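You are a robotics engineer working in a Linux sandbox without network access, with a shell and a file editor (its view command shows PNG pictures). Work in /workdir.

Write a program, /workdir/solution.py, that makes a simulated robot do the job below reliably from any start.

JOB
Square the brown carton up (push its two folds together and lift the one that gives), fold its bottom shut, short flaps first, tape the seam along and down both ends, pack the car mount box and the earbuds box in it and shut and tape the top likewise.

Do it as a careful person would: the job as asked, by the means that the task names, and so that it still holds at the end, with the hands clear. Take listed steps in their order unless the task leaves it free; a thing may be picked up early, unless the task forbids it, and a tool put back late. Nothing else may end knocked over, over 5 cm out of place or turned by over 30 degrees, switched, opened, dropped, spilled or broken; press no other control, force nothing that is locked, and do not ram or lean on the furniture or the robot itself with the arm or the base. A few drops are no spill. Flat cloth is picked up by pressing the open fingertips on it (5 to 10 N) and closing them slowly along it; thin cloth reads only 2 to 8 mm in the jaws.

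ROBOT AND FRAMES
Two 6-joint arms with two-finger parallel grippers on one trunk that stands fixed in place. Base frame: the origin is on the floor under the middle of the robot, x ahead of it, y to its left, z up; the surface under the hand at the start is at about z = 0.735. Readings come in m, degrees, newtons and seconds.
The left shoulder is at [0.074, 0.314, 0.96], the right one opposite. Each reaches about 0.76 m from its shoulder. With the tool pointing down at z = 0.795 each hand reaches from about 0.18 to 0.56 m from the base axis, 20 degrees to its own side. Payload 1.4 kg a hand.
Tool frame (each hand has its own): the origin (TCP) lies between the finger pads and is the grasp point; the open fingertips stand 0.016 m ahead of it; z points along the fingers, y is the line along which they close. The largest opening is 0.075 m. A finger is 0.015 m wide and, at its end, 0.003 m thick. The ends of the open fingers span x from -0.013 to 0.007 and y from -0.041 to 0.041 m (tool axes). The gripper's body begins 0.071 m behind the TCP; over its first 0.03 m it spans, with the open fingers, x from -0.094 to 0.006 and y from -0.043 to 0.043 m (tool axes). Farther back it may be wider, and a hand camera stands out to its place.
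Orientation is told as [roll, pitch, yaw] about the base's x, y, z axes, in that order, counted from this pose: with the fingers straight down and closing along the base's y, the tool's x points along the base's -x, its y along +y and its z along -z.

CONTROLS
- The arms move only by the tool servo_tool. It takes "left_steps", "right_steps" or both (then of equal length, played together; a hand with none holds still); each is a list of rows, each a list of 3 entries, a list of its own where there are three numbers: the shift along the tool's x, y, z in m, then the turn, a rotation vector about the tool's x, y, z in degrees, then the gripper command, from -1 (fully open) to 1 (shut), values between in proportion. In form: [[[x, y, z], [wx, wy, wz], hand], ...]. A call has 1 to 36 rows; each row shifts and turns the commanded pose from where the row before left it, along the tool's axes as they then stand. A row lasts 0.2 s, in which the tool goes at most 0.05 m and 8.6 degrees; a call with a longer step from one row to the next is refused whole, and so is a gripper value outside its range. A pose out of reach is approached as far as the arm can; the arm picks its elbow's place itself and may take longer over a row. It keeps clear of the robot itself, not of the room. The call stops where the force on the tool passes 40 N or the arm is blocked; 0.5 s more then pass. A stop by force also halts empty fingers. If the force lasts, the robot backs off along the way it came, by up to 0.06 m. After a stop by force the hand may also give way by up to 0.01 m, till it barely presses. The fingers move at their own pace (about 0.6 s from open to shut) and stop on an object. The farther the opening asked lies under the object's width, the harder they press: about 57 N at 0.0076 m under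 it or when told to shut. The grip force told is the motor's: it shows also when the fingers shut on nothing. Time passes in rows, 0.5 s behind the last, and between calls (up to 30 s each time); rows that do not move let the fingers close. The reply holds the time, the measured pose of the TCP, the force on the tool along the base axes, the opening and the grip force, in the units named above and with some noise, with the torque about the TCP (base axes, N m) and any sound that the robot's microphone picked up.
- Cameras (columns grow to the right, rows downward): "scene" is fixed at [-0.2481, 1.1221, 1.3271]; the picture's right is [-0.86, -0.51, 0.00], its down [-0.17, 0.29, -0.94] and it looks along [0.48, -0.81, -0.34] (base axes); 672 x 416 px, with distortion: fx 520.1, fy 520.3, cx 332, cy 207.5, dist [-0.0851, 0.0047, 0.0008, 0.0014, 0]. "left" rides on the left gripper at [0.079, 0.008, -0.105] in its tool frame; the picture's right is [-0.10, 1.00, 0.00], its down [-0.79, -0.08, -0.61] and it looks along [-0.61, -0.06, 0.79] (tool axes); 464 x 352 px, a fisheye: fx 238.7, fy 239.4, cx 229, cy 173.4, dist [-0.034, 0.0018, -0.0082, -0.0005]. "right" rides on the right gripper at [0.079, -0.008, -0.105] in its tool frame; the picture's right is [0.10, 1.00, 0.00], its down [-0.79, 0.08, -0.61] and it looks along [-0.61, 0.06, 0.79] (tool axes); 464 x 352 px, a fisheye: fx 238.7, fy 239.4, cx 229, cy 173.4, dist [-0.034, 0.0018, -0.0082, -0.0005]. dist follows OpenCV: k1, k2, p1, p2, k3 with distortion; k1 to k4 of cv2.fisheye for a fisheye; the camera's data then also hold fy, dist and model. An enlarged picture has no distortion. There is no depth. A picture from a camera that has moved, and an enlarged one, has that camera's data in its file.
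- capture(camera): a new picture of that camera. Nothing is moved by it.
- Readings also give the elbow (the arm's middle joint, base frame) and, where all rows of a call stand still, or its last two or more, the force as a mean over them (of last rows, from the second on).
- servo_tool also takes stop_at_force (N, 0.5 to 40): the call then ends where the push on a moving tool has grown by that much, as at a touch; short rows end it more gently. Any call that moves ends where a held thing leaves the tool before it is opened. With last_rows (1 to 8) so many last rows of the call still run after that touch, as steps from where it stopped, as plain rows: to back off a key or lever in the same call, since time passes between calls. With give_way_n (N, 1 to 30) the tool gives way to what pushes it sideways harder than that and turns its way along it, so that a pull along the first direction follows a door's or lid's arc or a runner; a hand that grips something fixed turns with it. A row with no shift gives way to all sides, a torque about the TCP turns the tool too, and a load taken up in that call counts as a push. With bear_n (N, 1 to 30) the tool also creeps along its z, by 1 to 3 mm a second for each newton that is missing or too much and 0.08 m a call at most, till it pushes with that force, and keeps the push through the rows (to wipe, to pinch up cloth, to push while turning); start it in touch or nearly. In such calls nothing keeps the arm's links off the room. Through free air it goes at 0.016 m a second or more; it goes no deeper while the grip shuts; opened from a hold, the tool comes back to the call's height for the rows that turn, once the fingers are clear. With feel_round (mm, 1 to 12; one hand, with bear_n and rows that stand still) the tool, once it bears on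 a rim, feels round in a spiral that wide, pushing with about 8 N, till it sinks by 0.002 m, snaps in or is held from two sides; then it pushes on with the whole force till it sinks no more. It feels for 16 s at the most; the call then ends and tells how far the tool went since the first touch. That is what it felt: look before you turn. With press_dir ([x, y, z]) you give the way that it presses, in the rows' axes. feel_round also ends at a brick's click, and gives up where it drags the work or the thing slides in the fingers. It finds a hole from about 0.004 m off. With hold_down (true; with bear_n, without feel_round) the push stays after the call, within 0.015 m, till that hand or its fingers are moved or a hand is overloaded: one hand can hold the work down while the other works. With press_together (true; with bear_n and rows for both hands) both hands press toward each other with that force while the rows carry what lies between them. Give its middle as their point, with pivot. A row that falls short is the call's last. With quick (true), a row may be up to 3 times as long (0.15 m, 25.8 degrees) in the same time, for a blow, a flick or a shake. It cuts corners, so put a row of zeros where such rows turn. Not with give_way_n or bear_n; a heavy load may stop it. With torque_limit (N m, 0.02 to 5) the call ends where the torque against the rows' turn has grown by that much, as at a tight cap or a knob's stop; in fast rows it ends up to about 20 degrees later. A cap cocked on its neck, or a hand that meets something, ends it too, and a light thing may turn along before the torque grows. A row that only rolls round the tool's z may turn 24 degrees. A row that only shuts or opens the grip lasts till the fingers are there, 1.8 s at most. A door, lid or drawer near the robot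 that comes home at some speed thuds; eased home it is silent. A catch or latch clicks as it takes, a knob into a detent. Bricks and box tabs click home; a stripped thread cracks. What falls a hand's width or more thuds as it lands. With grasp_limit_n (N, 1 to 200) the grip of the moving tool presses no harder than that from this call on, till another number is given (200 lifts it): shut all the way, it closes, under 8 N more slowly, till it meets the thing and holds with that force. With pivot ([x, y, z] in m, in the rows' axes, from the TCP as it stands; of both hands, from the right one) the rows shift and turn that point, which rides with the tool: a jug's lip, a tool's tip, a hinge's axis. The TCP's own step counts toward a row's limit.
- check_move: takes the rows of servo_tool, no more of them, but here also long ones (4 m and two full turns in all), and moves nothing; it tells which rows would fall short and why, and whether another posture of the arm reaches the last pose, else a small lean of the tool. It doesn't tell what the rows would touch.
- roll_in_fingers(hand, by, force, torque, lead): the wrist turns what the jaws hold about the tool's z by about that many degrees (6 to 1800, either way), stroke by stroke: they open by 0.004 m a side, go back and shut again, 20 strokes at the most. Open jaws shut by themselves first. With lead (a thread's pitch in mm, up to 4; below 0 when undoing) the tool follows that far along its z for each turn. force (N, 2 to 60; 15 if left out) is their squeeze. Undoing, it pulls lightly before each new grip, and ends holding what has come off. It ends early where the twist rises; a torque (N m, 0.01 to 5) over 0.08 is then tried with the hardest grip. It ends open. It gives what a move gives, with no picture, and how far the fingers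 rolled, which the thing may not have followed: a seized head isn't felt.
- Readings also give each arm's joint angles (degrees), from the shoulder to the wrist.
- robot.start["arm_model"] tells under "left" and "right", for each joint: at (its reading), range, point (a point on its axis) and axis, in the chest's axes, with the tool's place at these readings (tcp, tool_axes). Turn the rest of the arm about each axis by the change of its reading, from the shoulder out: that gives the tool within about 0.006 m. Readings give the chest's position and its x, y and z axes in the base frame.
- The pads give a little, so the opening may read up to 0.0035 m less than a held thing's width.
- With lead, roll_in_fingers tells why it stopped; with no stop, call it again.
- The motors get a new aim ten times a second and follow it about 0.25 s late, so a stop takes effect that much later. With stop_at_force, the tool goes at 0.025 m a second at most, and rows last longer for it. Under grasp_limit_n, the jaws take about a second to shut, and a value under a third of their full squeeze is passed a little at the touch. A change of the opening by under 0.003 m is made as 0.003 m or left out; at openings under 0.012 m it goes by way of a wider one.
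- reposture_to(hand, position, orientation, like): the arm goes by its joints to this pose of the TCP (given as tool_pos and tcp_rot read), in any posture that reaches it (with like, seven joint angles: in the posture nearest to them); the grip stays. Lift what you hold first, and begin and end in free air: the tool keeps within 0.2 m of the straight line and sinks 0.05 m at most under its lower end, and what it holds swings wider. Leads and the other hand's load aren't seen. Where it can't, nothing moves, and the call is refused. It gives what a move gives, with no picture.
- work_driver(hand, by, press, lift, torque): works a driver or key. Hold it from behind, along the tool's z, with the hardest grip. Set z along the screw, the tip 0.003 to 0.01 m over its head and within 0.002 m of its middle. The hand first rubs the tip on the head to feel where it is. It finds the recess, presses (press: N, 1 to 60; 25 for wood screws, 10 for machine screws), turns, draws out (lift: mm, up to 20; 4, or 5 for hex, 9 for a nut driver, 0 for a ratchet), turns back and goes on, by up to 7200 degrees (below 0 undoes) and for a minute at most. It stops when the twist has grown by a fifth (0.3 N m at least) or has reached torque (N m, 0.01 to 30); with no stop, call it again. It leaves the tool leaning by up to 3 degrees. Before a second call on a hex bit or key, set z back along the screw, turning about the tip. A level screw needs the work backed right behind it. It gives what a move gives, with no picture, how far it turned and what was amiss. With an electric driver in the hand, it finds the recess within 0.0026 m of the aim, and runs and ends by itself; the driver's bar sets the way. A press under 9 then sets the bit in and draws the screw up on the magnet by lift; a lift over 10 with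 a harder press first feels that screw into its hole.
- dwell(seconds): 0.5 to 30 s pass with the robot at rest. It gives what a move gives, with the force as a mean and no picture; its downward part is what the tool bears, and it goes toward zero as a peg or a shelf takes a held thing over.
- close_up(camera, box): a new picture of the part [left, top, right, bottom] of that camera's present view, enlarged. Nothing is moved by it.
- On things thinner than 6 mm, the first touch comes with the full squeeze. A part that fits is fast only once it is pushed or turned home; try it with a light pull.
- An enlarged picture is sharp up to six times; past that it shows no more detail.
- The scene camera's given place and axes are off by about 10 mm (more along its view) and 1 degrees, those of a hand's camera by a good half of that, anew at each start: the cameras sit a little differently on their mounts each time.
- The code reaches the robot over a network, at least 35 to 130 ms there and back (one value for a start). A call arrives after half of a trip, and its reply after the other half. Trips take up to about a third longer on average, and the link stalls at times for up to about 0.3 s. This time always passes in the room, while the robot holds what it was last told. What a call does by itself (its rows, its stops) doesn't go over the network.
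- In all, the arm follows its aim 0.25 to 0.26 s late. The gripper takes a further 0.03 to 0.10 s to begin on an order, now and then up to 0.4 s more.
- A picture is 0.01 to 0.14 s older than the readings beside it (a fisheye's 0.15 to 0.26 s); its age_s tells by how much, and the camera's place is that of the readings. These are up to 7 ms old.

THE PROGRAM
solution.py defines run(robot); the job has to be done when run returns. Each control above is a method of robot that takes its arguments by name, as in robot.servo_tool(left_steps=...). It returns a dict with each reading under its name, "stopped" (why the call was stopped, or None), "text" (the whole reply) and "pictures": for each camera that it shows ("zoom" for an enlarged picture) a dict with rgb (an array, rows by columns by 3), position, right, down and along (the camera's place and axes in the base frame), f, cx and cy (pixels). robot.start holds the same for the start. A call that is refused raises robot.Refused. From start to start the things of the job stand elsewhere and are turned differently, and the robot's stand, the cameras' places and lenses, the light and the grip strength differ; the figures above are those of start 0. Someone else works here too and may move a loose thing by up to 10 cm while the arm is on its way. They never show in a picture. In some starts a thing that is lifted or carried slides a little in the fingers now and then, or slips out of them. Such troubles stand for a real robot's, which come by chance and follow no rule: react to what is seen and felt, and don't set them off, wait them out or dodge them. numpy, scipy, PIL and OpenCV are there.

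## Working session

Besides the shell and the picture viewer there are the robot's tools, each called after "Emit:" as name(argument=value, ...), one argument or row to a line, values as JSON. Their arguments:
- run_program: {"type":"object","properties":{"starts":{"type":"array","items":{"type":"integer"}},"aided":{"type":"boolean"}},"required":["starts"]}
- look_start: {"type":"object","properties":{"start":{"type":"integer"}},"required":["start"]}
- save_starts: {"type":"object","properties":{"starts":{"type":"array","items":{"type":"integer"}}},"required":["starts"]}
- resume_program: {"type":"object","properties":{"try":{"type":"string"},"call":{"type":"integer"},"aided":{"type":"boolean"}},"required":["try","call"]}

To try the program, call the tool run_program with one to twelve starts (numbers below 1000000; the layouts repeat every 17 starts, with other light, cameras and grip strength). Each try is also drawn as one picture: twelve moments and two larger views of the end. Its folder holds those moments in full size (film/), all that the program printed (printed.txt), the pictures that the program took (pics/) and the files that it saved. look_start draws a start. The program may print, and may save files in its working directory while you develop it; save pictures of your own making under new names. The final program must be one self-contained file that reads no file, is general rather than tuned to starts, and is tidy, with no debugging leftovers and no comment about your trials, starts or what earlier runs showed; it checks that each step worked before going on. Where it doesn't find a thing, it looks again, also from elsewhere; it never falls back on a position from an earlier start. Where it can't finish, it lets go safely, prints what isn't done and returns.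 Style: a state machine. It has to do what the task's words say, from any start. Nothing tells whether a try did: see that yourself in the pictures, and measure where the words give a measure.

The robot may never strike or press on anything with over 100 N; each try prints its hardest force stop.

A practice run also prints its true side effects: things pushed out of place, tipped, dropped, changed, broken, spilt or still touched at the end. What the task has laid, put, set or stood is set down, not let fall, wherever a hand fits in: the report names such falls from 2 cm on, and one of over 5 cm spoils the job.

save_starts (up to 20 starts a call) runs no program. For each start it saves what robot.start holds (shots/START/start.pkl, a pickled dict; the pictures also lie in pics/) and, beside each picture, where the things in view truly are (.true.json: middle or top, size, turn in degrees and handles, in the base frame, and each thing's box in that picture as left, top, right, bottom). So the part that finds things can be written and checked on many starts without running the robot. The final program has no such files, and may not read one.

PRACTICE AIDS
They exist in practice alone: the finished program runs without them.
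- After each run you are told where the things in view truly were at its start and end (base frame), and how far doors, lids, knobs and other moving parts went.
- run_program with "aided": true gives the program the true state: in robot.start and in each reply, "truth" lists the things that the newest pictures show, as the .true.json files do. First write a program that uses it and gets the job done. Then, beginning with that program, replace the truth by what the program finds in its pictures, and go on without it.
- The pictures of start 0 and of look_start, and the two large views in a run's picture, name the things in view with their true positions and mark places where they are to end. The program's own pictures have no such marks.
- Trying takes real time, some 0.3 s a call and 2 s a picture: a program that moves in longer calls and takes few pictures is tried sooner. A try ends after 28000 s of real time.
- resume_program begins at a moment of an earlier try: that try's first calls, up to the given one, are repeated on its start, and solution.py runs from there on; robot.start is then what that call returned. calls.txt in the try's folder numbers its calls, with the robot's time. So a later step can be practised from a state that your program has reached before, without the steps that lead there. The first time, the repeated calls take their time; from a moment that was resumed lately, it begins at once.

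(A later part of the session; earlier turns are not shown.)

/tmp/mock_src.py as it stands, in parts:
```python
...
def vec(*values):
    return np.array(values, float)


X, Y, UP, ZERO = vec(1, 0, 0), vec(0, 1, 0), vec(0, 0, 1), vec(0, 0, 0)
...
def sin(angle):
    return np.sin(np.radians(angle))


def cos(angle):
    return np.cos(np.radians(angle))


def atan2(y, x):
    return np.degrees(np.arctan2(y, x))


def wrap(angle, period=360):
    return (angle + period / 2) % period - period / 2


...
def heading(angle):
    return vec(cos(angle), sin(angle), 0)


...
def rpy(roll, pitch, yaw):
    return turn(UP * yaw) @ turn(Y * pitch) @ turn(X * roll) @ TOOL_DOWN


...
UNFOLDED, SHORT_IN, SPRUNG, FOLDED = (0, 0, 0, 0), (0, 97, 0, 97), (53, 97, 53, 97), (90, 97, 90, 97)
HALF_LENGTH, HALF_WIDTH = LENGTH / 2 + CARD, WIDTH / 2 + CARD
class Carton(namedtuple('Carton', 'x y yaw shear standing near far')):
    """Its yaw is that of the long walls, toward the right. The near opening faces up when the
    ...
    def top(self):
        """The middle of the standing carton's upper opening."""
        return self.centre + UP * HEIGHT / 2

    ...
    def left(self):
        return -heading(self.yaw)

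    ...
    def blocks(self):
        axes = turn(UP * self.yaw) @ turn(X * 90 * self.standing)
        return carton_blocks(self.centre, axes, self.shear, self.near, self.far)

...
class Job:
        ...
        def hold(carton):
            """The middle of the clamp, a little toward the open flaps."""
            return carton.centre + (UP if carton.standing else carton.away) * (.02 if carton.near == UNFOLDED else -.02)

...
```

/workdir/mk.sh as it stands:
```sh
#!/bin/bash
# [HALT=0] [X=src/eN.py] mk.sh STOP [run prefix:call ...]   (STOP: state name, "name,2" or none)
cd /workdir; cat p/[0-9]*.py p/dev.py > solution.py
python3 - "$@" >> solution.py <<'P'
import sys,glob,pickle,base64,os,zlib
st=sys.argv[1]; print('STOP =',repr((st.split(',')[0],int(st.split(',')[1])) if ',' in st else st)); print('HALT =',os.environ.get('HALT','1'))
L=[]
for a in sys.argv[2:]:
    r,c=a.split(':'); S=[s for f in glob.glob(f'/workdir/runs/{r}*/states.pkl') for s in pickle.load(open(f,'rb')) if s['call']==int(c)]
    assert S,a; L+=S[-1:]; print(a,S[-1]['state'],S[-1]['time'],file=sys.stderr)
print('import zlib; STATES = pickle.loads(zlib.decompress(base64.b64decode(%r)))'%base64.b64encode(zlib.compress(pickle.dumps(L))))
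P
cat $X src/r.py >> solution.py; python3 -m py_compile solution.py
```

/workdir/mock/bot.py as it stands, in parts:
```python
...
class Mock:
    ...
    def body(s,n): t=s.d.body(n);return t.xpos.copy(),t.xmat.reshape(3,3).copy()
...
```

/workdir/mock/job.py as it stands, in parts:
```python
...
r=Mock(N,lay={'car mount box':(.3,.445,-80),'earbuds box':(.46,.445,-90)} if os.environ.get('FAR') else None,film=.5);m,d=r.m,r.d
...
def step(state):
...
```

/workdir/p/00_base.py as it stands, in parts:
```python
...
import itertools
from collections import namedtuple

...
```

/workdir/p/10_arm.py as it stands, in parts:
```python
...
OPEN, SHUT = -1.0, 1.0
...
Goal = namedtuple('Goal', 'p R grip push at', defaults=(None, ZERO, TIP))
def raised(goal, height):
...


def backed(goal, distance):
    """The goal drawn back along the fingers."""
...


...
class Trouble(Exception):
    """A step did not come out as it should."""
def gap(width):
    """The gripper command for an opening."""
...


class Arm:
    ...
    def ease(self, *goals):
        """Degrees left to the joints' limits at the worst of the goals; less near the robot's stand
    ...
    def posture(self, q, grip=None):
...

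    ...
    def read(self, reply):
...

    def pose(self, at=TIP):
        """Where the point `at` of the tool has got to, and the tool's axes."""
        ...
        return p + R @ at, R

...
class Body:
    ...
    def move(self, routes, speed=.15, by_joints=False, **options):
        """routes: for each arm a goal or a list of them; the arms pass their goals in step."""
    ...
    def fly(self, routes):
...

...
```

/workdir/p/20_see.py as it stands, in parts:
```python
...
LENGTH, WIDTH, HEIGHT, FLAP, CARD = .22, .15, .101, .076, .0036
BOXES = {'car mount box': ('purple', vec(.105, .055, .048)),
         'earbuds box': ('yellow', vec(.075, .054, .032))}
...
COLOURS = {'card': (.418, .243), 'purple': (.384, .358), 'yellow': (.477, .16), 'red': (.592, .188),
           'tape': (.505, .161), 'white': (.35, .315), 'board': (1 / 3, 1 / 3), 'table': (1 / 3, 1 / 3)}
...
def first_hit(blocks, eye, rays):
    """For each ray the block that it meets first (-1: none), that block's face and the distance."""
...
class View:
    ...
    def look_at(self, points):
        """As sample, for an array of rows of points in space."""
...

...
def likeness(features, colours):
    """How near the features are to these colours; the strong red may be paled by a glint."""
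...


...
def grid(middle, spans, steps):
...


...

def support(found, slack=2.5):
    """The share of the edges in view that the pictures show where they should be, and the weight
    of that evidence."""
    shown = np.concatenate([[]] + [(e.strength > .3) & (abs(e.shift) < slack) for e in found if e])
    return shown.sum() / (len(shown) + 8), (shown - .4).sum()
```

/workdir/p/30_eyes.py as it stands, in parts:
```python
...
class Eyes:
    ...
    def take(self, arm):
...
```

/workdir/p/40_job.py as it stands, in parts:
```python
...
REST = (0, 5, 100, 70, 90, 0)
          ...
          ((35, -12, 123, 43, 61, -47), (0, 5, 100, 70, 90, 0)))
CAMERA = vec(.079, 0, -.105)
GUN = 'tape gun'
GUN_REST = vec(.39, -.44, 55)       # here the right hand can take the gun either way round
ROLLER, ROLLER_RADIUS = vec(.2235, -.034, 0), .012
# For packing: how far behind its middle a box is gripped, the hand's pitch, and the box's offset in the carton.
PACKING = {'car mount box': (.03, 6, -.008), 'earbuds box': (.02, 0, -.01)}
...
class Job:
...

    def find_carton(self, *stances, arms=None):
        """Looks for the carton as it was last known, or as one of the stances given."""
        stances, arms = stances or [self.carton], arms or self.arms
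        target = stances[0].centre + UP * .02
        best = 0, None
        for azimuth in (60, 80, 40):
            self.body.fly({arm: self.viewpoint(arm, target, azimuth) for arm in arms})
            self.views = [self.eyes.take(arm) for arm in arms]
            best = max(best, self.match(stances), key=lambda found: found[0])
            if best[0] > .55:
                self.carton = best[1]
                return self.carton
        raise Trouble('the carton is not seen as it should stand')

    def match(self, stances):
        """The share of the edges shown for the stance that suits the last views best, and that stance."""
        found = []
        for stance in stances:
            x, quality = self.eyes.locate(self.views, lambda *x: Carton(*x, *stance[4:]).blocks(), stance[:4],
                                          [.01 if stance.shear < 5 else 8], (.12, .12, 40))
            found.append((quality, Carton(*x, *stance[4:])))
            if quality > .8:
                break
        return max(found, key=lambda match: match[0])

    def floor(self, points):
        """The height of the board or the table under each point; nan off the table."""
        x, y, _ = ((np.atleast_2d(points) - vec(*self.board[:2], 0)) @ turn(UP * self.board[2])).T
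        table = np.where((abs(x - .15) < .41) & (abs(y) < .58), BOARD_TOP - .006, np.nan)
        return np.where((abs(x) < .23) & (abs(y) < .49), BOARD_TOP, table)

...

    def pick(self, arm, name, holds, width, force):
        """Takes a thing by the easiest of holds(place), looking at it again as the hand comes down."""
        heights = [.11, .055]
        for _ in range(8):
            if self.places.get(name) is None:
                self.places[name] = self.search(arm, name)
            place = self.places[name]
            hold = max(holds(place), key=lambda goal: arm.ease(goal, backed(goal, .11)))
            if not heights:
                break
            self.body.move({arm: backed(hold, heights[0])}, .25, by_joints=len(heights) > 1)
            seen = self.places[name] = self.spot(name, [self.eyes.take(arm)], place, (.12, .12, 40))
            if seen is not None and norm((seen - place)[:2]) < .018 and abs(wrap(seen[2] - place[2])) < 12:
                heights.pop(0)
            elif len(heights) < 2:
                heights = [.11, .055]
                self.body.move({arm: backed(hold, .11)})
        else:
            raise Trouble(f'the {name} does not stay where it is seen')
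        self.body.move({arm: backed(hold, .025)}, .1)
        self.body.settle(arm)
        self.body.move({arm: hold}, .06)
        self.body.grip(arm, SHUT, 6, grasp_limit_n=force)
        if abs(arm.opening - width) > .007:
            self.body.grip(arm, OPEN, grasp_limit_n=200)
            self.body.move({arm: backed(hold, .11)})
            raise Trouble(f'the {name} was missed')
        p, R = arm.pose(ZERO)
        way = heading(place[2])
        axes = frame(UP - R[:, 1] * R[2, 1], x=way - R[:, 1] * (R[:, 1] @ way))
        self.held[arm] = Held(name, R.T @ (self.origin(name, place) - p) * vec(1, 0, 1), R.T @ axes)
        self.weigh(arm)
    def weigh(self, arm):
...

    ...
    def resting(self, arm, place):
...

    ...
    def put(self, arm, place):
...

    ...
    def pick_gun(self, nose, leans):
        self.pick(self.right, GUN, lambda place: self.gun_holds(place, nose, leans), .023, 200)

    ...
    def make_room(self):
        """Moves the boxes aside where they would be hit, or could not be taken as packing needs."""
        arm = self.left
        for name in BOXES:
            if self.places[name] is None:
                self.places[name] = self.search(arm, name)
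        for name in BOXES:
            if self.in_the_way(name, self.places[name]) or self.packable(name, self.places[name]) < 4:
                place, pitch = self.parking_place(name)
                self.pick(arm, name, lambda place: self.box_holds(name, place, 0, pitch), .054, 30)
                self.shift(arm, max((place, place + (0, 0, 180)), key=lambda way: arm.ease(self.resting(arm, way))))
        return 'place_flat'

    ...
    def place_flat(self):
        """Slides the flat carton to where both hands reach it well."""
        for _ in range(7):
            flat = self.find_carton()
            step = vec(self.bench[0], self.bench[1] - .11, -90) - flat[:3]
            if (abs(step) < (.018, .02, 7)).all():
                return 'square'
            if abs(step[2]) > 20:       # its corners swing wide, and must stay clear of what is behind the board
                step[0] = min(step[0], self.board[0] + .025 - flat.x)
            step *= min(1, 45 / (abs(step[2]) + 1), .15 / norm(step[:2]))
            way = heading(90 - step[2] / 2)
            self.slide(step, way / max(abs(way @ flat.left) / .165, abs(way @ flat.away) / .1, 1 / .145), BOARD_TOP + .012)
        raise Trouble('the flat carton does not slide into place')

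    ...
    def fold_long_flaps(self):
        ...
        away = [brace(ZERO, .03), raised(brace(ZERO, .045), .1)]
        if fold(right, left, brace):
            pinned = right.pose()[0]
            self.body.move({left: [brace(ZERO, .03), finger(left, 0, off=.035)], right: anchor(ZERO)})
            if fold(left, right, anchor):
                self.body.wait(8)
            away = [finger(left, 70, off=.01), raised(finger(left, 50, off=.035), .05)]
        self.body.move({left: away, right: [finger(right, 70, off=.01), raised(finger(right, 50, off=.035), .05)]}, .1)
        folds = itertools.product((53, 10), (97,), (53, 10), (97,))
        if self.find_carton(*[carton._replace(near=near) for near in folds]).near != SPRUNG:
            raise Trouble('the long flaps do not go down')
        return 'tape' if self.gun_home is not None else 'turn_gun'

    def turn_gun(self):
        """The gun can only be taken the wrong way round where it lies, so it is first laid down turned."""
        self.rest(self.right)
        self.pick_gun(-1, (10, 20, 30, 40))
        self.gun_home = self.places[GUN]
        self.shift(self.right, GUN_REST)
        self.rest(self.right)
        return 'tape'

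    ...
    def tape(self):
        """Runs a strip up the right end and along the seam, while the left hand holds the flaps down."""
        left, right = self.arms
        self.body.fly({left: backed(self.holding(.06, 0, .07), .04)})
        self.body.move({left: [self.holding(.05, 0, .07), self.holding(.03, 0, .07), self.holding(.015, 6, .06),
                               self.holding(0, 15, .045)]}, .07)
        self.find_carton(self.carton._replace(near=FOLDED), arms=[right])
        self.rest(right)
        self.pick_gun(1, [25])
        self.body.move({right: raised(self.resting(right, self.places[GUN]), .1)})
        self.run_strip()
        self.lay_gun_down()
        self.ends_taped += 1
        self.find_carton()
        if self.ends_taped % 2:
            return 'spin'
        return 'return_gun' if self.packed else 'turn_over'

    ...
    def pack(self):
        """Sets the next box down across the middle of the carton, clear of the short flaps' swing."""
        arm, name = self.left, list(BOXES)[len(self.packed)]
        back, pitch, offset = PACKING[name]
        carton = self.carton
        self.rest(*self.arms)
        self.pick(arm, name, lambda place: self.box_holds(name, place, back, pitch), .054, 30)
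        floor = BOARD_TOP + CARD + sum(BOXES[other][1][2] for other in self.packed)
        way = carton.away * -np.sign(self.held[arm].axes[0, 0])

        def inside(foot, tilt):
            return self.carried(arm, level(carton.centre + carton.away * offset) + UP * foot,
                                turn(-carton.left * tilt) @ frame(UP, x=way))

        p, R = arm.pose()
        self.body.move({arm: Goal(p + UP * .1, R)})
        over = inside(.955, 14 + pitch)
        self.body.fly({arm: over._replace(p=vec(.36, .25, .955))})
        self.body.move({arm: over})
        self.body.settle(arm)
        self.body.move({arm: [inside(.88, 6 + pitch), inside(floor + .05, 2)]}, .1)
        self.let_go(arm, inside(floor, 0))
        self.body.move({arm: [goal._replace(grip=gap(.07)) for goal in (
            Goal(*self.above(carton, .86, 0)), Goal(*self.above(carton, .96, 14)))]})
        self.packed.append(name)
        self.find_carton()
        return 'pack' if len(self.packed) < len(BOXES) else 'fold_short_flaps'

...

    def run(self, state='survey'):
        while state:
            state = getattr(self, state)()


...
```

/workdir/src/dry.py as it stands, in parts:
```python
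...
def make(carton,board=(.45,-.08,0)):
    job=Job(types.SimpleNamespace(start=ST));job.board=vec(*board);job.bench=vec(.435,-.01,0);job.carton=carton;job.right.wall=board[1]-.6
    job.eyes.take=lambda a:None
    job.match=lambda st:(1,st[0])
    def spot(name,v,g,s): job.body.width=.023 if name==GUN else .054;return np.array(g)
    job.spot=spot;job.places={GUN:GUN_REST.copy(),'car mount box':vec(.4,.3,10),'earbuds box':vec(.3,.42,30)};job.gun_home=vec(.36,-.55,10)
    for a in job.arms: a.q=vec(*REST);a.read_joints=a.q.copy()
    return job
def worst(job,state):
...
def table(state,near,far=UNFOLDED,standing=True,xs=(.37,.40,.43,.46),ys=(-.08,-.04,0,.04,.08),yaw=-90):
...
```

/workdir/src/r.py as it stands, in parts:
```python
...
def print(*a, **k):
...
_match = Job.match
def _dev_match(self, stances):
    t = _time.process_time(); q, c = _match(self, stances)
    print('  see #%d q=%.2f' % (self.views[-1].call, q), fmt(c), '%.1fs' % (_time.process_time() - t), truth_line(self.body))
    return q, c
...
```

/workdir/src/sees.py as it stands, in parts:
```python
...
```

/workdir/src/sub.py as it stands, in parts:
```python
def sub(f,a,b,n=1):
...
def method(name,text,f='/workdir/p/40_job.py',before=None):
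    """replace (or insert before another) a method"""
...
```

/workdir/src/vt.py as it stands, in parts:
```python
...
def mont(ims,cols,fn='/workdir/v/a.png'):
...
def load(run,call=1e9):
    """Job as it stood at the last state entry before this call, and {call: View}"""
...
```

View /workdir/v/a.png

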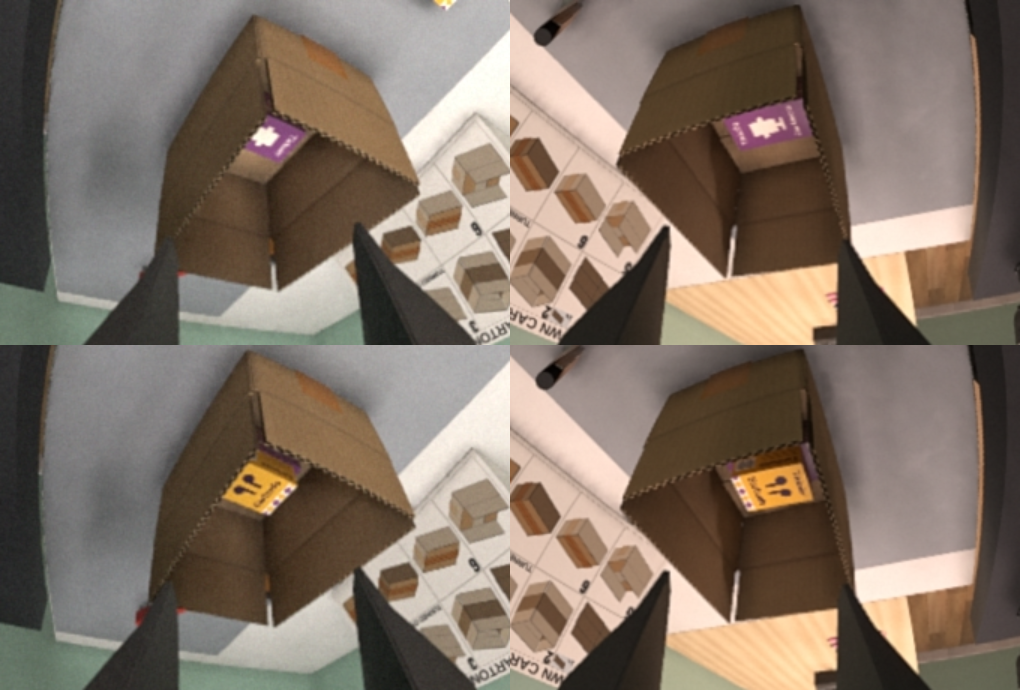

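```bash
cd /workdir && cat > /tmp/e.py <<'E'
exec(open('/workdir/src/sub.py').read())
sub('s','''def support(found''','''def visible(views, points, blocks):
    """The features of the points, as often as a view shows them past the blocks."""
    seen = []
    for view in views:
        (features,), (trusted,) = view.look_at(points[None])
        seen.append(features[trusted & (first_hit(blocks, view.eye, points - view.eye)[2] > .99)])
    return np.concatenate(seen)


def support(found''')
sub('j','''    def floor(self, points):''','''    def on_carton(self, middle, spans):
        """What the last views show of a patch, given from the carton's top toward the left, away and up."""
        carton = self.carton
        points = carton.top + grid(middle, spans, [.005] * 3) @ vec(carton.left, carton.away, UP)
        return visible(self.views, points, carton.blocks())

    def taped(self, along, up, spans):
        """The share of a patch in line with the seam that is more orange than the card beside it."""
        strip, *bare = (self.on_carton((along, across, up), spans) @ (1, -1, 0) for across in (0, -.05, .05))
        bare = np.concatenate(bare)
        return np.mean(strip > np.median(bare) + .05) if len(strip) and len(bare) else 0

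    def holds(self, name):
        """Whether the last views show this box in the open carton."""
        height = sum(BOXES[other][1][2] for other in {*self.packed, name})
        seen = self.on_carton((0, 0, height - HEIGHT), (.1, .065, 0))
        return (likeness(seen, COLOURS[BOXES[name][0]]) > .5).sum() > 20

    def floor(self, points):''')
E
python3 /tmp/e.py; for r in 066 074 081 079 073; do grep "see" runs/${r}_start3/log.txt | cut -c1-80 | tail -9; done; cat > /tmp/t2.py <<'E'
exec(open('src/vt.py').read())
import re
for run in ('066_start3','074_start3','081_start3','079_start3','073_start3'):
    job,V=load(run)
    for l in open(f'runs/{run}/log.txt'):
        m=re.match(r'  see #(\d+) q=\S+ \((\S+) (\S+) yaw (\S+) sh (\S+) UP (\(.*?\))',l)
        if not m: continue
        c=int(m[1]); near=eval(m[6])
        if c-1 not in V: continue
        job.views=[V[c-1],V[c]]
        job.carton=Carton(*map(float,m.groups()[1:5]),True,near,UNFOLDED if c<290 else FOLDED)
        if near==FOLDED and abs(wrap(job.carton.yaw+90,180))<15:
            job.carton=job.carton._replace(yaw=wrap(job.carton.yaw+90,180)-90)
            o=[]
            for al,up,sp in ((-.06,.004,(.04,.01,0)),(.06,.004,(.04,.01,0)),(-.116,-.022,(0,.01,.01)),(.116,-.022,(0,.01,.01)),(-.116,-.08,(0,.01,.01))):
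                s,b=(job.on_carton((al,a,up),sp)@(1,-1,0) for a in (0,.05))
                o.append('%.2f(%d %.2f/%.2f)'%(job.taped(al,up,sp),len(s),np.median(s),np.median(b)))
            print(run,c,*o)
        elif near==UNFOLDED:
            for job.packed,name in (([],'car mount box'),(['car mount box'],'earbuds box')):
                height = sum(BOXES[other][1][2] for other in {*job.packed, name})
                seen = job.on_carton((0, 0, height - HEIGHT), (.1, .065, 0))
                print(run,c,name,len(seen),(likeness(seen, COLOURS[BOXES[name][0]]) > .5).sum())
E
python3 /tmp/t2.py 2>&1 | grep -v Warn
```

```text
  see #159 q=0.83 (0.436 -0.059 yaw -88 sh 92 UP (90, 97, 90, 97)) 0.5s TRUE [ 0
  see #203 q=0.59 (0.437 -0.063 yaw -87 sh 93 UP (90, 97, 90, 97)) 1.1s TRUE [ 0
  see #210 q=0.69 (0.485 -0.004 yaw -10 sh 92 UP (90, 97, 90, 97)) 1.1s TRUE [ 0
  see #217 q=0.59 (0.410 -0.018 yaw 74 sh 96 UP (90, 97, 90, 97)) 1.0s TRUE [ 0.
  see #224 q=0.57 (0.434 -0.024 yaw 86 sh 97 UP (90, 97, 90, 97)) 1.0s TRUE [ 0.
  see #228 q=0.53 (0.438 -0.021 yaw -94 sh 97 UP (90, 97, 90, 97)) 0.6s TRUE [ 0
  see #230 q=0.55 (0.438 -0.026 yaw -95 sh 94 UP (90, 97, 90, 97)) 0.6s TRUE [ 0
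  see #274 q=0.50 (0.435 -0.041 yaw -93 sh 93 UP (90, 97, 90, 97)) 1.1s TRUE [ 0
  see #277 q=0.62 (0.438 -0.040 yaw -94 sh 93 UP (90, 97, 90, 97)) 1.1s TRUE [ 0
  see #389 q=0.75 (0.411 -0.044 yaw -95 sh 88 UP (0, 97, 0, 97)) 0.8s TRUE [ 0.4
  see #409 q=0.78 (0.410 -0.045 yaw -96 sh 88 UP (53, 97, 53, 97)) 3.0s TRUE [ 0
  see #413 q=0.78 (0.406 -0.045 yaw -98 sh 89 UP (90, 97, 90, 97)) 0.3s TRUE [ 0
  see #459 q=0.76 (0.410 -0.047 yaw -96 sh 89 UP (90, 97, 90, 97)) 0.5s TRUE [ 0
  see #466 q=0.85 (0.440 -0.023 yaw -3 sh 88 UP (90, 97, 90, 97)) 0.5s TRUE [ 0.
  see #473 q=0.80 (0.517 -0.026 yaw 48 sh 88 UP (90, 97, 90, 97)) 0.5s TRUE [ 0.
  see #480 q=0.69 (0.473 -0.022 yaw 74 sh 90 UP (90, 97, 90, 97)) 0.5s TRUE [ 0.
  see #487 q=0.69 (0.473 -0.019 yaw 74 sh 87 UP (90, 97, 90, 97)) 0.5s TRUE [ 0.
  see #494 q=0.68 (0.474 -0.018 yaw 74 sh 87 UP (90, 97, 90, 97)) 0.5s TRUE [ 0.
  see #467 q=0.79 (0.454 -0.024 yaw -29 sh 89 UP (90, 97, 90, 97)) 0.6s TRUE [ 0
  see #475 q=0.81 (0.453 0.009 yaw 29 sh 89 UP (90, 97, 90, 97)) 0.6s TRUE [0.45
  see #483 q=0.74 (0.450 -0.001 yaw 93 sh 88 UP (90, 97, 90, 97)) 0.6s TRUE [0.4
  see #487 q=0.72 (0.450 0.002 yaw -87 sh 87 UP (90, 97, 90, 97)) 0.3s TRUE [0.4
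  see #531 q=0.76 (0.452 -0.002 yaw -88 sh 88 UP (90, 97, 90, 97)) 0.6s TRUE [ 0
  see #211 q=0.87 (0.474 -0.041 yaw -14 sh 92 UP (90, 97, 90, 97)) 0.8s TRUE [ 0
  see #219 q=0.81 (0.461 -0.009 yaw 52 sh 93 UP (90, 97, 90, 97)) 0.8s TRUE [ 0.
  see #227 q=0.72 (0.441 0.004 yaw 95 sh 91 UP (90, 97, 90, 97)) 0.8s TRUE [0.44
  see #306 q=0.79 (0.450 -0.035 yaw -89 sh 92 ly (90, 97, 90, 97)) 1.5s TRUE [ 0
  see #334 q=0.87 (0.408 -0.044 yaw -95 sh 89 UP (0, 0, 0, 0)) 0.8s TRUE [ 0.411
  see #357 q=0.85 (0.410 -0.043 yaw -96 sh 89 UP (0, 0, 0, 0)) 0.7s TRUE [ 0.411
  see #380 q=0.84 (0.410 -0.043 yaw -96 sh 89 UP (0, 0, 0, 0)) 0.7s TRUE [ 0.411
  return _methods._mean(a, axis=axis, dtype=dtype,
  ret = ret.dtype.type(ret / rcount)
066_start3 203 1.00(170 0.36/0.17) 1.00(170 0.37/0.17) 0.16(25 0.22/0.17) 0.00(25 0.19/0.19) 0.00(25 0.17/0.17)
066_start3 224 1.00(170 0.36/0.17) 1.00(170 0.37/0.17) 0.04(25 0.17/nan) 1.00(25 0.23/0.04) 0.00(25 0.17/nan)
066_start3 274 1.00(170 0.36/0.17) 1.00(170 0.37/0.17) 0.20(25 0.22/0.17) 1.00(25 0.27/0.19) 0.00(25 0.17/0.17)
066_start3 277 1.00(170 0.34/0.18) 1.00(170 0.36/0.17) 1.00(25 0.32/0.18) 1.00(25 0.37/0.20) 0.00(10 0.18/0.17)
074_start3 459 1.00(170 0.35/0.18) 1.00(170 0.36/0.17) 0.92(25 0.23/0.18) 0.00(25 0.19/0.18) 0.60(25 0.15/0.02)
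081_start3 483 1.00(170 0.37/0.17) 1.00(170 0.37/0.17) 0.08(25 0.18/0.16) 1.00(25 0.30/0.19) 0.56(25 0.13/0.02)
081_start3 531 1.00(170 0.36/0.17) 1.00(170 0.36/0.17) 0.12(25 0.22/0.17) 1.00(25 0.30/0.19) 0.64(25 0.16/0.03)
079_start3 227 1.00(170 0.37/0.17) 1.00(170 0.37/0.17) 0.00(25 0.17/0.17) 1.00(25 0.30/0.19) 0.00(25 0.17/0.17)
073_start3 334 car mount box 1295 0
073_start3 334 earbuds box 1539 1
073_start3 357 car mount box 1056 209
073_start3 357 earbuds box 1348 0
073_start3 380 car mount box 1106 1
073_start3 380 earbuds box 1414 240
```

```bash
cd /workdir && cat > /tmp/t2.py <<'E'
exec(open('src/vt.py').read())
I=[]
for run,cs in (('066_start3',(203,274,277)),('081_start3',(483,531,530))):
    job,V=load(run)
    for c in cs: I.append(cv2.resize(np.uint8(np.clip(V[c].lens['rgb'][:150,120:340,::-1]*1.5,0,255)),None,fx=2,fy=2))
mont(I,3)
E
python3 /tmp/t2.py
```

```text
(no output)
```

View /workdir/v/a.png

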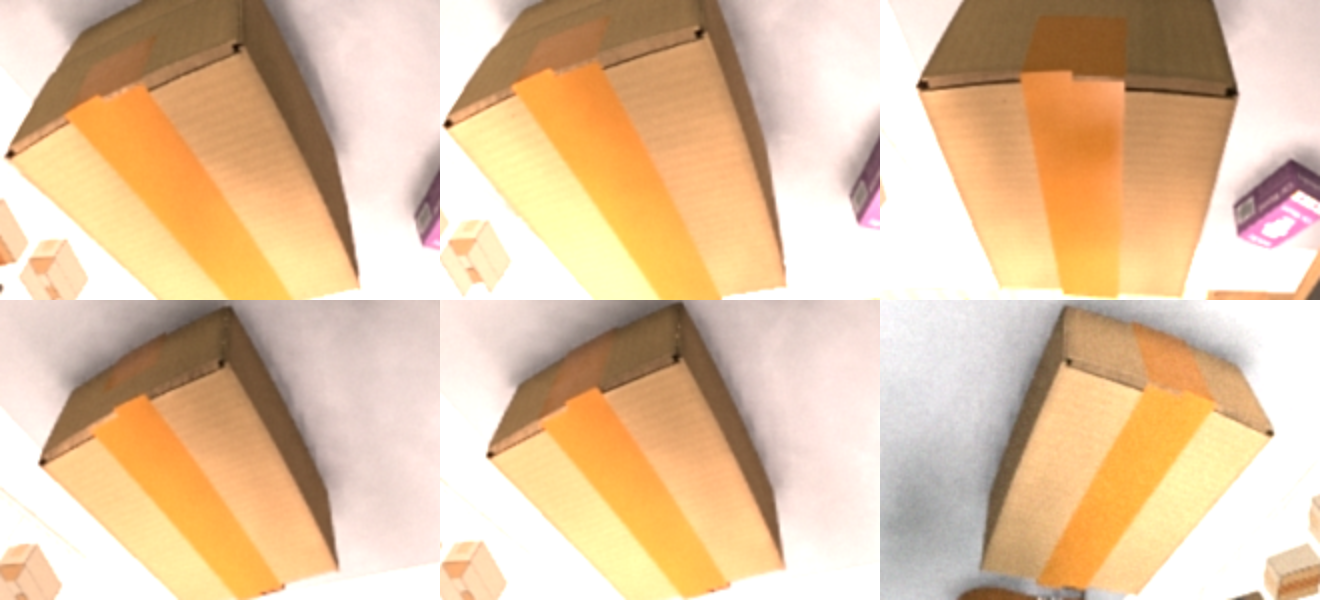

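```bash
cd /workdir && cat > /tmp/e.py <<'E'
exec(open('/workdir/src/sub.py').read())
sub('b','from collections import namedtuple','from collections import Counter, namedtuple')
method('viewpoint','''
    def viewpoint(self, arm, target, azimuth, slope):
        """The pose with the camera on the target that looks most nearly this way and is easy to reach."""
        for swing, dip, distance in itertools.product((0, 15, -15, -30), (0, -8, 8, -16), (.38, .33, .44)):
            way = heading(-arm.side * (azimuth + swing)) * cos(slope + dip) - UP * sin(slope + dip)
            view = Goal(target - way * distance, rpy(0, slope + dip - 72, atan2(way[1], way[0])), OPEN, at=CAMERA)
            if arm.ease(view) > 8 and view.p[1] * arm.side > .15:
                return view
        return arm.posture(REST, OPEN)

    def look(self, target, azimuth, slope=48, arms=None):
        arms = arms or self.arms
        self.body.fly({arm: self.viewpoint(arm, target, azimuth, slope) for arm in arms})
        self.views = [self.eyes.take(arm) for arm in arms]
''')
method('find_carton','''
    def find_carton(self, *stances, arms=None):
        """Looks for the carton as it was last known, or as one of the stances given; first near
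        its place, then from other sides and all over the table."""
        stances, best = stances or [self.carton], (0, None)
        for azimuth, spans in ((60, NEAR), (80, NEAR), (40, FAR), (70, FAR)):
            self.look(stances[0].centre + UP * .02, azimuth, arms=arms)
            best = max(best, self.match(stances, spans), key=lambda found: found[0])
            if best[0] > .55:
                self.carton = best[1]
                return self.carton
        raise Trouble('the carton is not seen as it should stand')
''')
sub('j','def match(self, stances):','def match(self, stances, spans):')
sub('j','''[.01 if stance.shear < 5 else 8], (.12, .12, 40))''','''[.01 if stance.shear < 5 else 8], spans)''')
sub('j','''[self.eyes.take(arm)], place, (.12, .12, 40))''','''[self.eyes.take(arm)], place, NEAR)''')
sub('j','''CAMERA = vec(''','''NEAR, FAR = (.12, .12, 40), (.2, .26, 90)       # how far from its last place a thing is looked for
CAMERA = vec(''')
sub('dev.py','def _dev_match(self, stances):','def _dev_match(self, stances, spans):')
sub('dev.py','_match(self, stances)\n','_match(self, stances, spans)\n')
method('taped','''
    def taped(self, along, up, spans):
        """Whether a patch in line with the seam is redder than the card beside it."""
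        strip, *bare = (self.on_carton((along, across, up), spans) @ (2, 1, 0) for across in (0, -.05, .05))
        bare = np.concatenate(bare)
        return len(strip) > 0 and len(bare) > 0 and np.mean(strip > np.median(bare) + .035) > .85

    def strip_shows(self):
        """Whether tape is seen down the right end and along the seam to beyond its middle."""
        seam = self.taped(-.04, CARD, (.06, .01, 0))
        for azimuth in (85, 70, 50):
            self.look(self.carton.top, azimuth, 34, [self.right])
            seam = seam or self.taped(-.04, CARD, (.06, .01, 0))
            if seam and self.taped(-HALF_LENGTH - .002, -.022, (0, .01, .01)):
                return True
        return False
''')
sub('j','''        self.find_carton(self.carton._replace(near=FOLDED), arms=[right])
''','''        if left.pose()[0][2] > self.carton.top[2] + .016:
            raise Trouble('the long flaps do not lie down')
        self.find_carton(self.carton._replace(near=FOLDED), arms=[right])
''')
sub('j','''        self.ends_taped += 1
        self.find_carton()
''','''        self.find_carton(self.carton, self.carton._replace(near=SPRUNG))
        if not self.strip_shows():
            raise Trouble('the tape has not stuck')
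        self.ends_taped += 1
''')
sub('j','''        self.packed.append(name)
        self.find_carton()
''','''        self.find_carton()
        if not self.holds(name):
            self.places[name] = None
            raise Trouble(f'the {name} is not in the carton')
        self.packed.append(name)
''')
sub('j','''        self.gun_home = self.places[GUN]
''','''        if self.gun_home is None:
            self.gun_home = self.places[GUN]
''')
sub('j','''    def run(self, state='survey'):
        while state:
            state = getattr(self, state)()
''','''    def make_safe(self):
        """Takes the hands clear and puts down what they hold."""
        for arm in self.arms:
            if self.held[arm] and arm.opening < WIDTHS[self.held[arm].name] - .01:
                self.places[self.held[arm].name] = self.held[arm] = None
                self.weigh(arm)
            here = Goal(*arm.pose())
            self.body.move({arm: here._replace(grip=SHUT if self.held[arm] else min(arm.grip, gap(.012)))}, .05)
            clear = raised(here, max(0, min(.12, .97 - here.p[2])))
            self.body.move({arm: max(clear, backed(raised(here, .04), .04), key=lambda goal: min(arm.ease(goal), 0))}, .1)
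        for arm in self.arms:
            if self.held[arm]:
                name = self.held[arm].name
                place = GUN_REST if name == GUN else self.places[name]
                self.body.fly({arm: raised(self.resting(arm, place), .2 if name in BOXES else .1)})
                self.put(arm, place)
        self.body.fly({arm: arm.posture(REST, OPEN) for arm in self.arms})

    def take_stock(self, state):
        """Looks how things stand after a step has failed, and names the state that suits that."""
        known = self.carton
        if state in ('survey', 'make_room', 'turn_gun', 'return_gun'):
            return state
        if state in ('place_flat', 'square', 'ease_creases', 'tip_up') and not self.ends_taped:
            lying = known._replace(standing=False, y=known.y)
            carton = self.find_carton(known, *[lying._replace(shear=shear) for shear in (2, 60, 90)],
                                      known._replace(standing=True, shear=90))
            return ('fold_short_flaps' if carton.standing else 'place_flat' if carton.shear < 25 else
                    'ease_creases' if carton.shear < 85 else 'tip_up')
        if state in ('turn_over', 'tip_up'):
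            carton = self.find_carton(known, *[Carton(*known[:4], *stance) for stance in (
                (True, FOLDED, UNFOLDED), (False, FOLDED, UNFOLDED), (True, UNFOLDED, FOLDED))])
            return 'tip_up' if not carton.standing else 'turn_over' if carton.near == FOLDED else 'pack'
        carton = self.find_carton()
        if state == 'pack' and self.holds(list(BOXES)[len(self.packed)]):
            self.packed.append(list(BOXES)[len(self.packed)])
            return 'pack' if len(self.packed) < len(BOXES) else 'fold_short_flaps'
        if state == 'fold_long_flaps' and max(carton.near[::2]) < 20:
            return 'fold_short_flaps'
        return state

    def attempt(self, step, *arguments):
        """What a step gives, or the trouble that it ran into."""
        try:
            return step(*arguments)
        except (Trouble, self.body.robot.Refused) as trouble:
            return Trouble(str(trouble))

    def run(self, state='survey'):
        failures = Counter()
        while state:
            outcome = self.attempt(getattr(self, state))
            while isinstance(outcome, Trouble):
                print(f'{state}: {outcome}')
                failures[state, self.ends_taped] += 1
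                if any(not isinstance(self.attempt(self.make_safe), Trouble) for _ in range(3)):
                    pass
                if failures[state, self.ends_taped] > 3:
                    return self.give_up(state)
                outcome = self.attempt(self.take_stock, state)
            state = outcome

    def give_up(self, state):
        if self.gun_home is not None and state != 'return_gun':
            if isinstance(self.attempt(self.return_gun), Trouble):
                self.attempt(self.make_safe)
        print(f'Not done: stuck at "{state}", with {self.ends_taped} of 4 seam ends taped and '
              f'{len(self.packed)} of {len(BOXES)} boxes packed.')
''')
sub('j','''# For packing:''','''WIDTHS = {GUN: .023, 'car mount box': .054, 'earbuds box': .054}      # as the jaws read them
# For packing:''')
sub('j','def pick(self, arm, name, holds, width, force):','def pick(self, arm, name, holds):')
sub('j','grasp_limit_n=force)','grasp_limit_n=200 if name == GUN else 30)')
sub('j','abs(arm.opening - width)','abs(arm.opening - WIDTHS[name])')
sub('j',', .023, 200)',')')
sub('j',', .054, 30)',')',2)
E
python3 /tmp/e.py; sed -i 's/job.match=lambda st:(1,st\[0\])/job.match=lambda st,sp:(1,st[0]);job.holds=lambda n:True;job.taped=lambda *a:True/' src/dry.py; grep -n "match\|Refused" mock/*.py src/sees.py | head; grep -n "!! reach" runs/06[4-6]*/log.txt runs/07[34]*/log.txt | cut -c1-150 | head -20
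```

```text
mock/bot.py:18:class Refused(Exception): pass
mock/bot.py:20:    Refused=Refused
mock/bot.py:89:        if not 1<=n<=36 or any(len(r)!=n for r in rows.values()): raise Refused('rows')
mock/bot.py:93:                if np.linalg.norm(a)>.0501 or np.linalg.norm(w)>8.61 or abs(g)>1: raise Refused('step %s %s %s'%(a,w,g))
mock/job.py:50:S.Job.match=look
src/sees.py:1:"""python3 src/sees.py RUN... : re-match every logged carton look"""
src/sees.py:7:        m=re.match(r'  see #(\d+) q=([\d.]+) \((\S+) (\S+) yaw (\S+) sh (\S+) (\w+) (\(.*?\))\).*?(TRUE.*)?$',l)
src/sees.py:15:        R=[job.match([a]) for a in alts]Traceback (most recent call last):
  File "/tmp/e.py", line 36, in <module>
    sub('dev.py','def _dev_match(self, stances):','def _dev_match(self, stances, spans):')
    ~~~^^^^^^^^^^^^^^^^^^^^^^^^^^^^^^^^^^^^^^^^^^^^^^^^^^^^^^^^^^^^^^^^^^^^^^^^^^^^^^^^^^^
  File "<string>", line 3, in sub
AssertionError: ('/workdir/p/dev.py', 0, 'def _dev_match(self, stances):')
```

```bash
cd /workdir && python3 - <<'E'
s=open('/tmp/e.py').read()
i=s.index("sub('dev.py','def _dev_match")
s="exec(open('/workdir/src/sub.py').read())\n"+s[i:].replace("sub('dev.py'","sub('../src/r.py'")
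open('/tmp/e.py','w').write(s)
E
python3 /tmp/e.py; cat > /tmp/e.py <<'E'
exec(open('/workdir/src/sub.py').read())
sub('j','''                if any(not isinstance(self.attempt(self.make_safe), Trouble) for _ in range(3)):
                    pass
''','''                self.make_safe()
''')
sub('j','''    def make_safe(self):
''','''    def clear_hands(self):
''')
sub('j','''    def take_stock(self''','''    def make_safe(self):
        for _ in range(3):
            if not isinstance(self.attempt(self.clear_hands), Trouble):
                return

    def take_stock(self''')
sub('j','self.attempt(self.make_safe)','self.make_safe()')
sub('j','''        carton = self.find_carton()
        if state == 'pack' ''','''        if state == 'fold_long_flaps':
            return state if max(self.find_long_flaps()) > 20 else 'fold_short_flaps'
        self.find_carton()
        if state == 'pack' ''')
sub('j','''        if state == 'fold_long_flaps' and max(carton.near[::2]) < 20:
            return 'fold_short_flaps'
''','')
sub('j','''        folds = itertools.product((53, 10), (97,), (53, 10), (97,))
        if self.find_carton(*[carton._replace(near=near) for near in folds]).near != SPRUNG:
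''','''        if min(self.find_long_flaps()) < 20:
''')
sub('j','''    def turn_gun(self):''','''    def find_long_flaps(self):
        folds = itertools.product((53, 10), (97,), (53, 10), (97,))
        return self.find_carton(*[self.carton._replace(near=near) for near in folds]).near[::2]

    def turn_gun(self):''')
sub('j','known._replace(standing=False, y=known.y)','known._replace(standing=False)')
E
python3 /tmp/e.py; sed -i 's/job.match(\[a\])/job.match([a],NEAR)/' src/sees.py; sed -n 40,60p mock/job.py; cat mock/smoke.py; grep -n "!! reach" runs/06[4-6]*/log.txt runs/07[34]*/log.txt | cut -c1-150 | head -20; cat src/lay.py | head -20; python3 src/lay.py 2>&1 | head -20
```

```text
    def take(s,arm): s.body.note(r.capture(arm.name))
    def calibrate(s,views):
        c=oracle_carton([S.Carton(0,0,-60,2,False,0,0)]);return vec(*c[:3]),vec(*r.lay['board'],0),1
S.Eyes=Eyes
def look(s,stances): 
    try:
        c=oracle_carton(stances)
        if os.environ.get('V'): print('  see',np.round(c[:4],3))
        return 1,c
    except S.Trouble: return 0,None
S.Job.match=look
def spot(s,name,views,guess,spans):
    p=thing(name)
    if name!=S.GUN: p[2]=guess[2]+S.wrap(p[2]-guess[2],180)
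    return p
S.Job.spot=spot
_rs=S.Job.run_strip
def run_strip(s):
    R=r.body('carton')[1];e='top' if R[2,1]>0 else 'bottom'
    r.taped|={f'front {e} flap',f'back {e} flap'};_rs(s)
S.Job.run_strip=run_strip
"""Runs solution.py (dev runner) on the mock with still pictures: plumbing only."""
import sys,os,runpy;sys.path.insert(0,'/workdir/mock')
from bot import *
os.makedirs('/tmp/smoke',exist_ok=True);os.chdir('/tmp/smoke')
S=pickle.load(open('/workdir/shots/0/start.pkl','rb'));r=Mock(0);r.start['pictures']=S['pictures'];r.start['time_s']=0
def capture(camera):
    o=r.reply();p=dict(S['pictures'][camera])
    if camera!='scene':
        p0,R0=np.array(S[camera+'_tool_pos']),rpy(*S[camera+'_tcp_rot']);p1,R1=r.read(camera);D=R1@R0.T
        p['position']=p1+D@(p['position']-p0)
        for k in ('right','down','along'): p[k]=D@p[k]
    o['pictures'][camera]=p;return o
r.capture=capture
runpy.run_path('/workdir/solution.py')['run'](r)
import json,numpy as np
for n in range(17):
    T={}
    for c in ('scene','left','right'):
        for t in json.load(open(f'/workdir/shots/{n}/pics/000_{c}.true.json'))['things']: T[t['name']]=t
    f=lambda k:(*np.round(T[k]['centre'][:2],3).tolist(),T[k].get('yaw')) if k in T else None
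    c=None
    if 'brown carton back wall' in T:
        a,k=np.array(T['brown carton']['centre']),np.array(T['brown carton back wall']['centre']); c=(*((a+k)/2)[:2].round(3).tolist(),round(np.degrees(np.arctan2(*(k-a)[1::-1]))))
    g=T.get('red tape gun')
    print(n,'board',f('packing board'),'flat',c,'purple',f('car mount box'),'yellow',f('earbuds box'),'gun',g and (g['handles'][0][:2],g['yaw']))
0 board None flat (0.435, -0.085, -90) purple (0.335, 0.272, -138.0) yellow (0.555, 0.281, 176.0) gun ([0.39, -0.47], 10.0)
1 board (0.543, -0.145, -90.0) flat (0.507, -0.127, -80) purple (0.368, 0.131, 159.0) yellow (0.564, 0.208, -107.0) gun None
2 board (0.489, -0.08, -91.0) flat (0.439, -0.08, -91) purple (0.344, 0.224, 51.0) yellow (0.566, 0.289, 146.0) gun None
3 board (0.378, -0.223, -90.0) flat (0.328, -0.223, -90) purple (0.257, 0.044, -131.0) yellow (0.46, 0.151, 121.0) gun None
4 board (0.393, -0.18, -89.0) flat (0.321, -0.242, -101) purple (0.334, 0.076, -123.0) yellow (0.406, 0.219, 39.0) gun ([0.303, -0.565], 11.0)
5 board (0.536, -0.216, -91.0) flat (0.528, -0.252, -60) purple (0.366, 0.139, -159.0) yellow (0.404, 0.02, 107.0) gun ([0.435, -0.598], 9.0)
6 board (0.485, -0.13, -90.0) flat (0.492, -0.126, -91) purple (0.302, 0.129, 174.0) yellow (0.431, 0.185, 5.0) gun None
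7 board None flat (0.486, -0.092, -90) purple (0.583, 0.193, 132.0) yellow (0.436, 0.303, 115.0) gun ([0.444, -0.476], 10.0)
8 board (0.531, -0.126, -89.0) flat (0.484, -0.056, -83) purple (0.473, 0.197, -72.0) yellow (0.594, 0.204, 74.0) gun ([0.442, -0.511], 11.0)
9 board (0.432, -0.097, -90.0) flat (0.382, -0.088, -76) purple (0.369, 0.296, 50.0) yellow (0.487, 0.193, -43.0) gun None
10 board (0.381, -0.247, -90.0) flat (0.394, -0.202, -11) purple (0.289, 0.134, -74.0) yellow (0.412, 0.028, -9.0) gun None
11 board (0.435, -0.145, -90.0) flat (0.408, -0.068, -86) purple (0.302, 0.176, -105.0) yellow (0.517, 0.202, -61.0) gun None
12 board (0.387, -0.32, -89.0) flat (0.399, -0.275, -14) purple (0.261, 0.039, 18.0) yellow (0.416, -0.012, -47.0) gun None
13 board (0.538, -0.236, -89.0) flat (0.488, -0.236, -89) purple (0.374, 0.132, -52.0) yellow (0.58, 0.041, -157.0) gun None
14 board (0.435, -0.246, -91.0) flat (0.374, -0.182, -85) purple (0.334, 0.151, -102.0) yellow (0.473, 0.083, 105.0) gun None
15 board (0.445, -0.228, -90.0) flat (0.43, -0.258, -80) purple (0.355, 0.022, 37.0) yellow (0.466, 0.079, 21.0) gun None
16 board (0.425, -0.178, -90.0) flat None purple (0.293, 0.186, 4.0) yellow (0.478, 0.186, -22.0) gun ([0.331, -0.563], 10.0)
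```

```bash
cd /workdir && cat > /tmp/t1.py <<'E'
exec(open('/workdir/src/dry.py').read())
for st,c in (('tape',Carton(.435,-.03,-90,90,True,SPRUNG,UNFOLDED)),('pack',Carton(.42,0,-90,90,True,UNFOLDED,FOLDED)),('fold_long_flaps',Carton(.42,0,-90,90,True,SHORT_IN,FOLDED)),('turn_over',Carton(.43,0,-90,90,True,FOLDED,UNFOLDED))):
    j=make(c);print(st,worst(j,st)[:3]); j.body.robot.Refused=KeyError; j.make_safe(); print(j.take_stock(st))
j=make(Carton(.43,-.1,-90,2,False,UNFOLDED,UNFOLDED));print(j.take_stock('square'))
E
python3 /tmp/t1.py; HALT=0 ./mk.sh none; python3 mock/smoke.py | tail; tail -5 /tmp/smoke/log.txt | cut -c1-200
```

```text
tape (np.float64(9.867324962904263), 'l', 'look:50')
tape
pack (np.float64(7.894178001059856), 'l', 'pack:682')
fold_short_flaps
fold_long_flaps (np.float64(21.35977661358612), 'l', 'look:50')
fold_long_flaps
turn_over (np.float64(10.931145069500246), 'l', 'go:650')
tip_up
place_flat
== survey t=75 call 69
TROUBLE t=93 call 87 the flat carton and the board are not seen clearly
survey: the flat carton and the board are not seen clearly
Not done: stuck at "survey", with 0 of 4 seam ends taped and 0 of 2 boxes packed.
== end t=100 call 92
```

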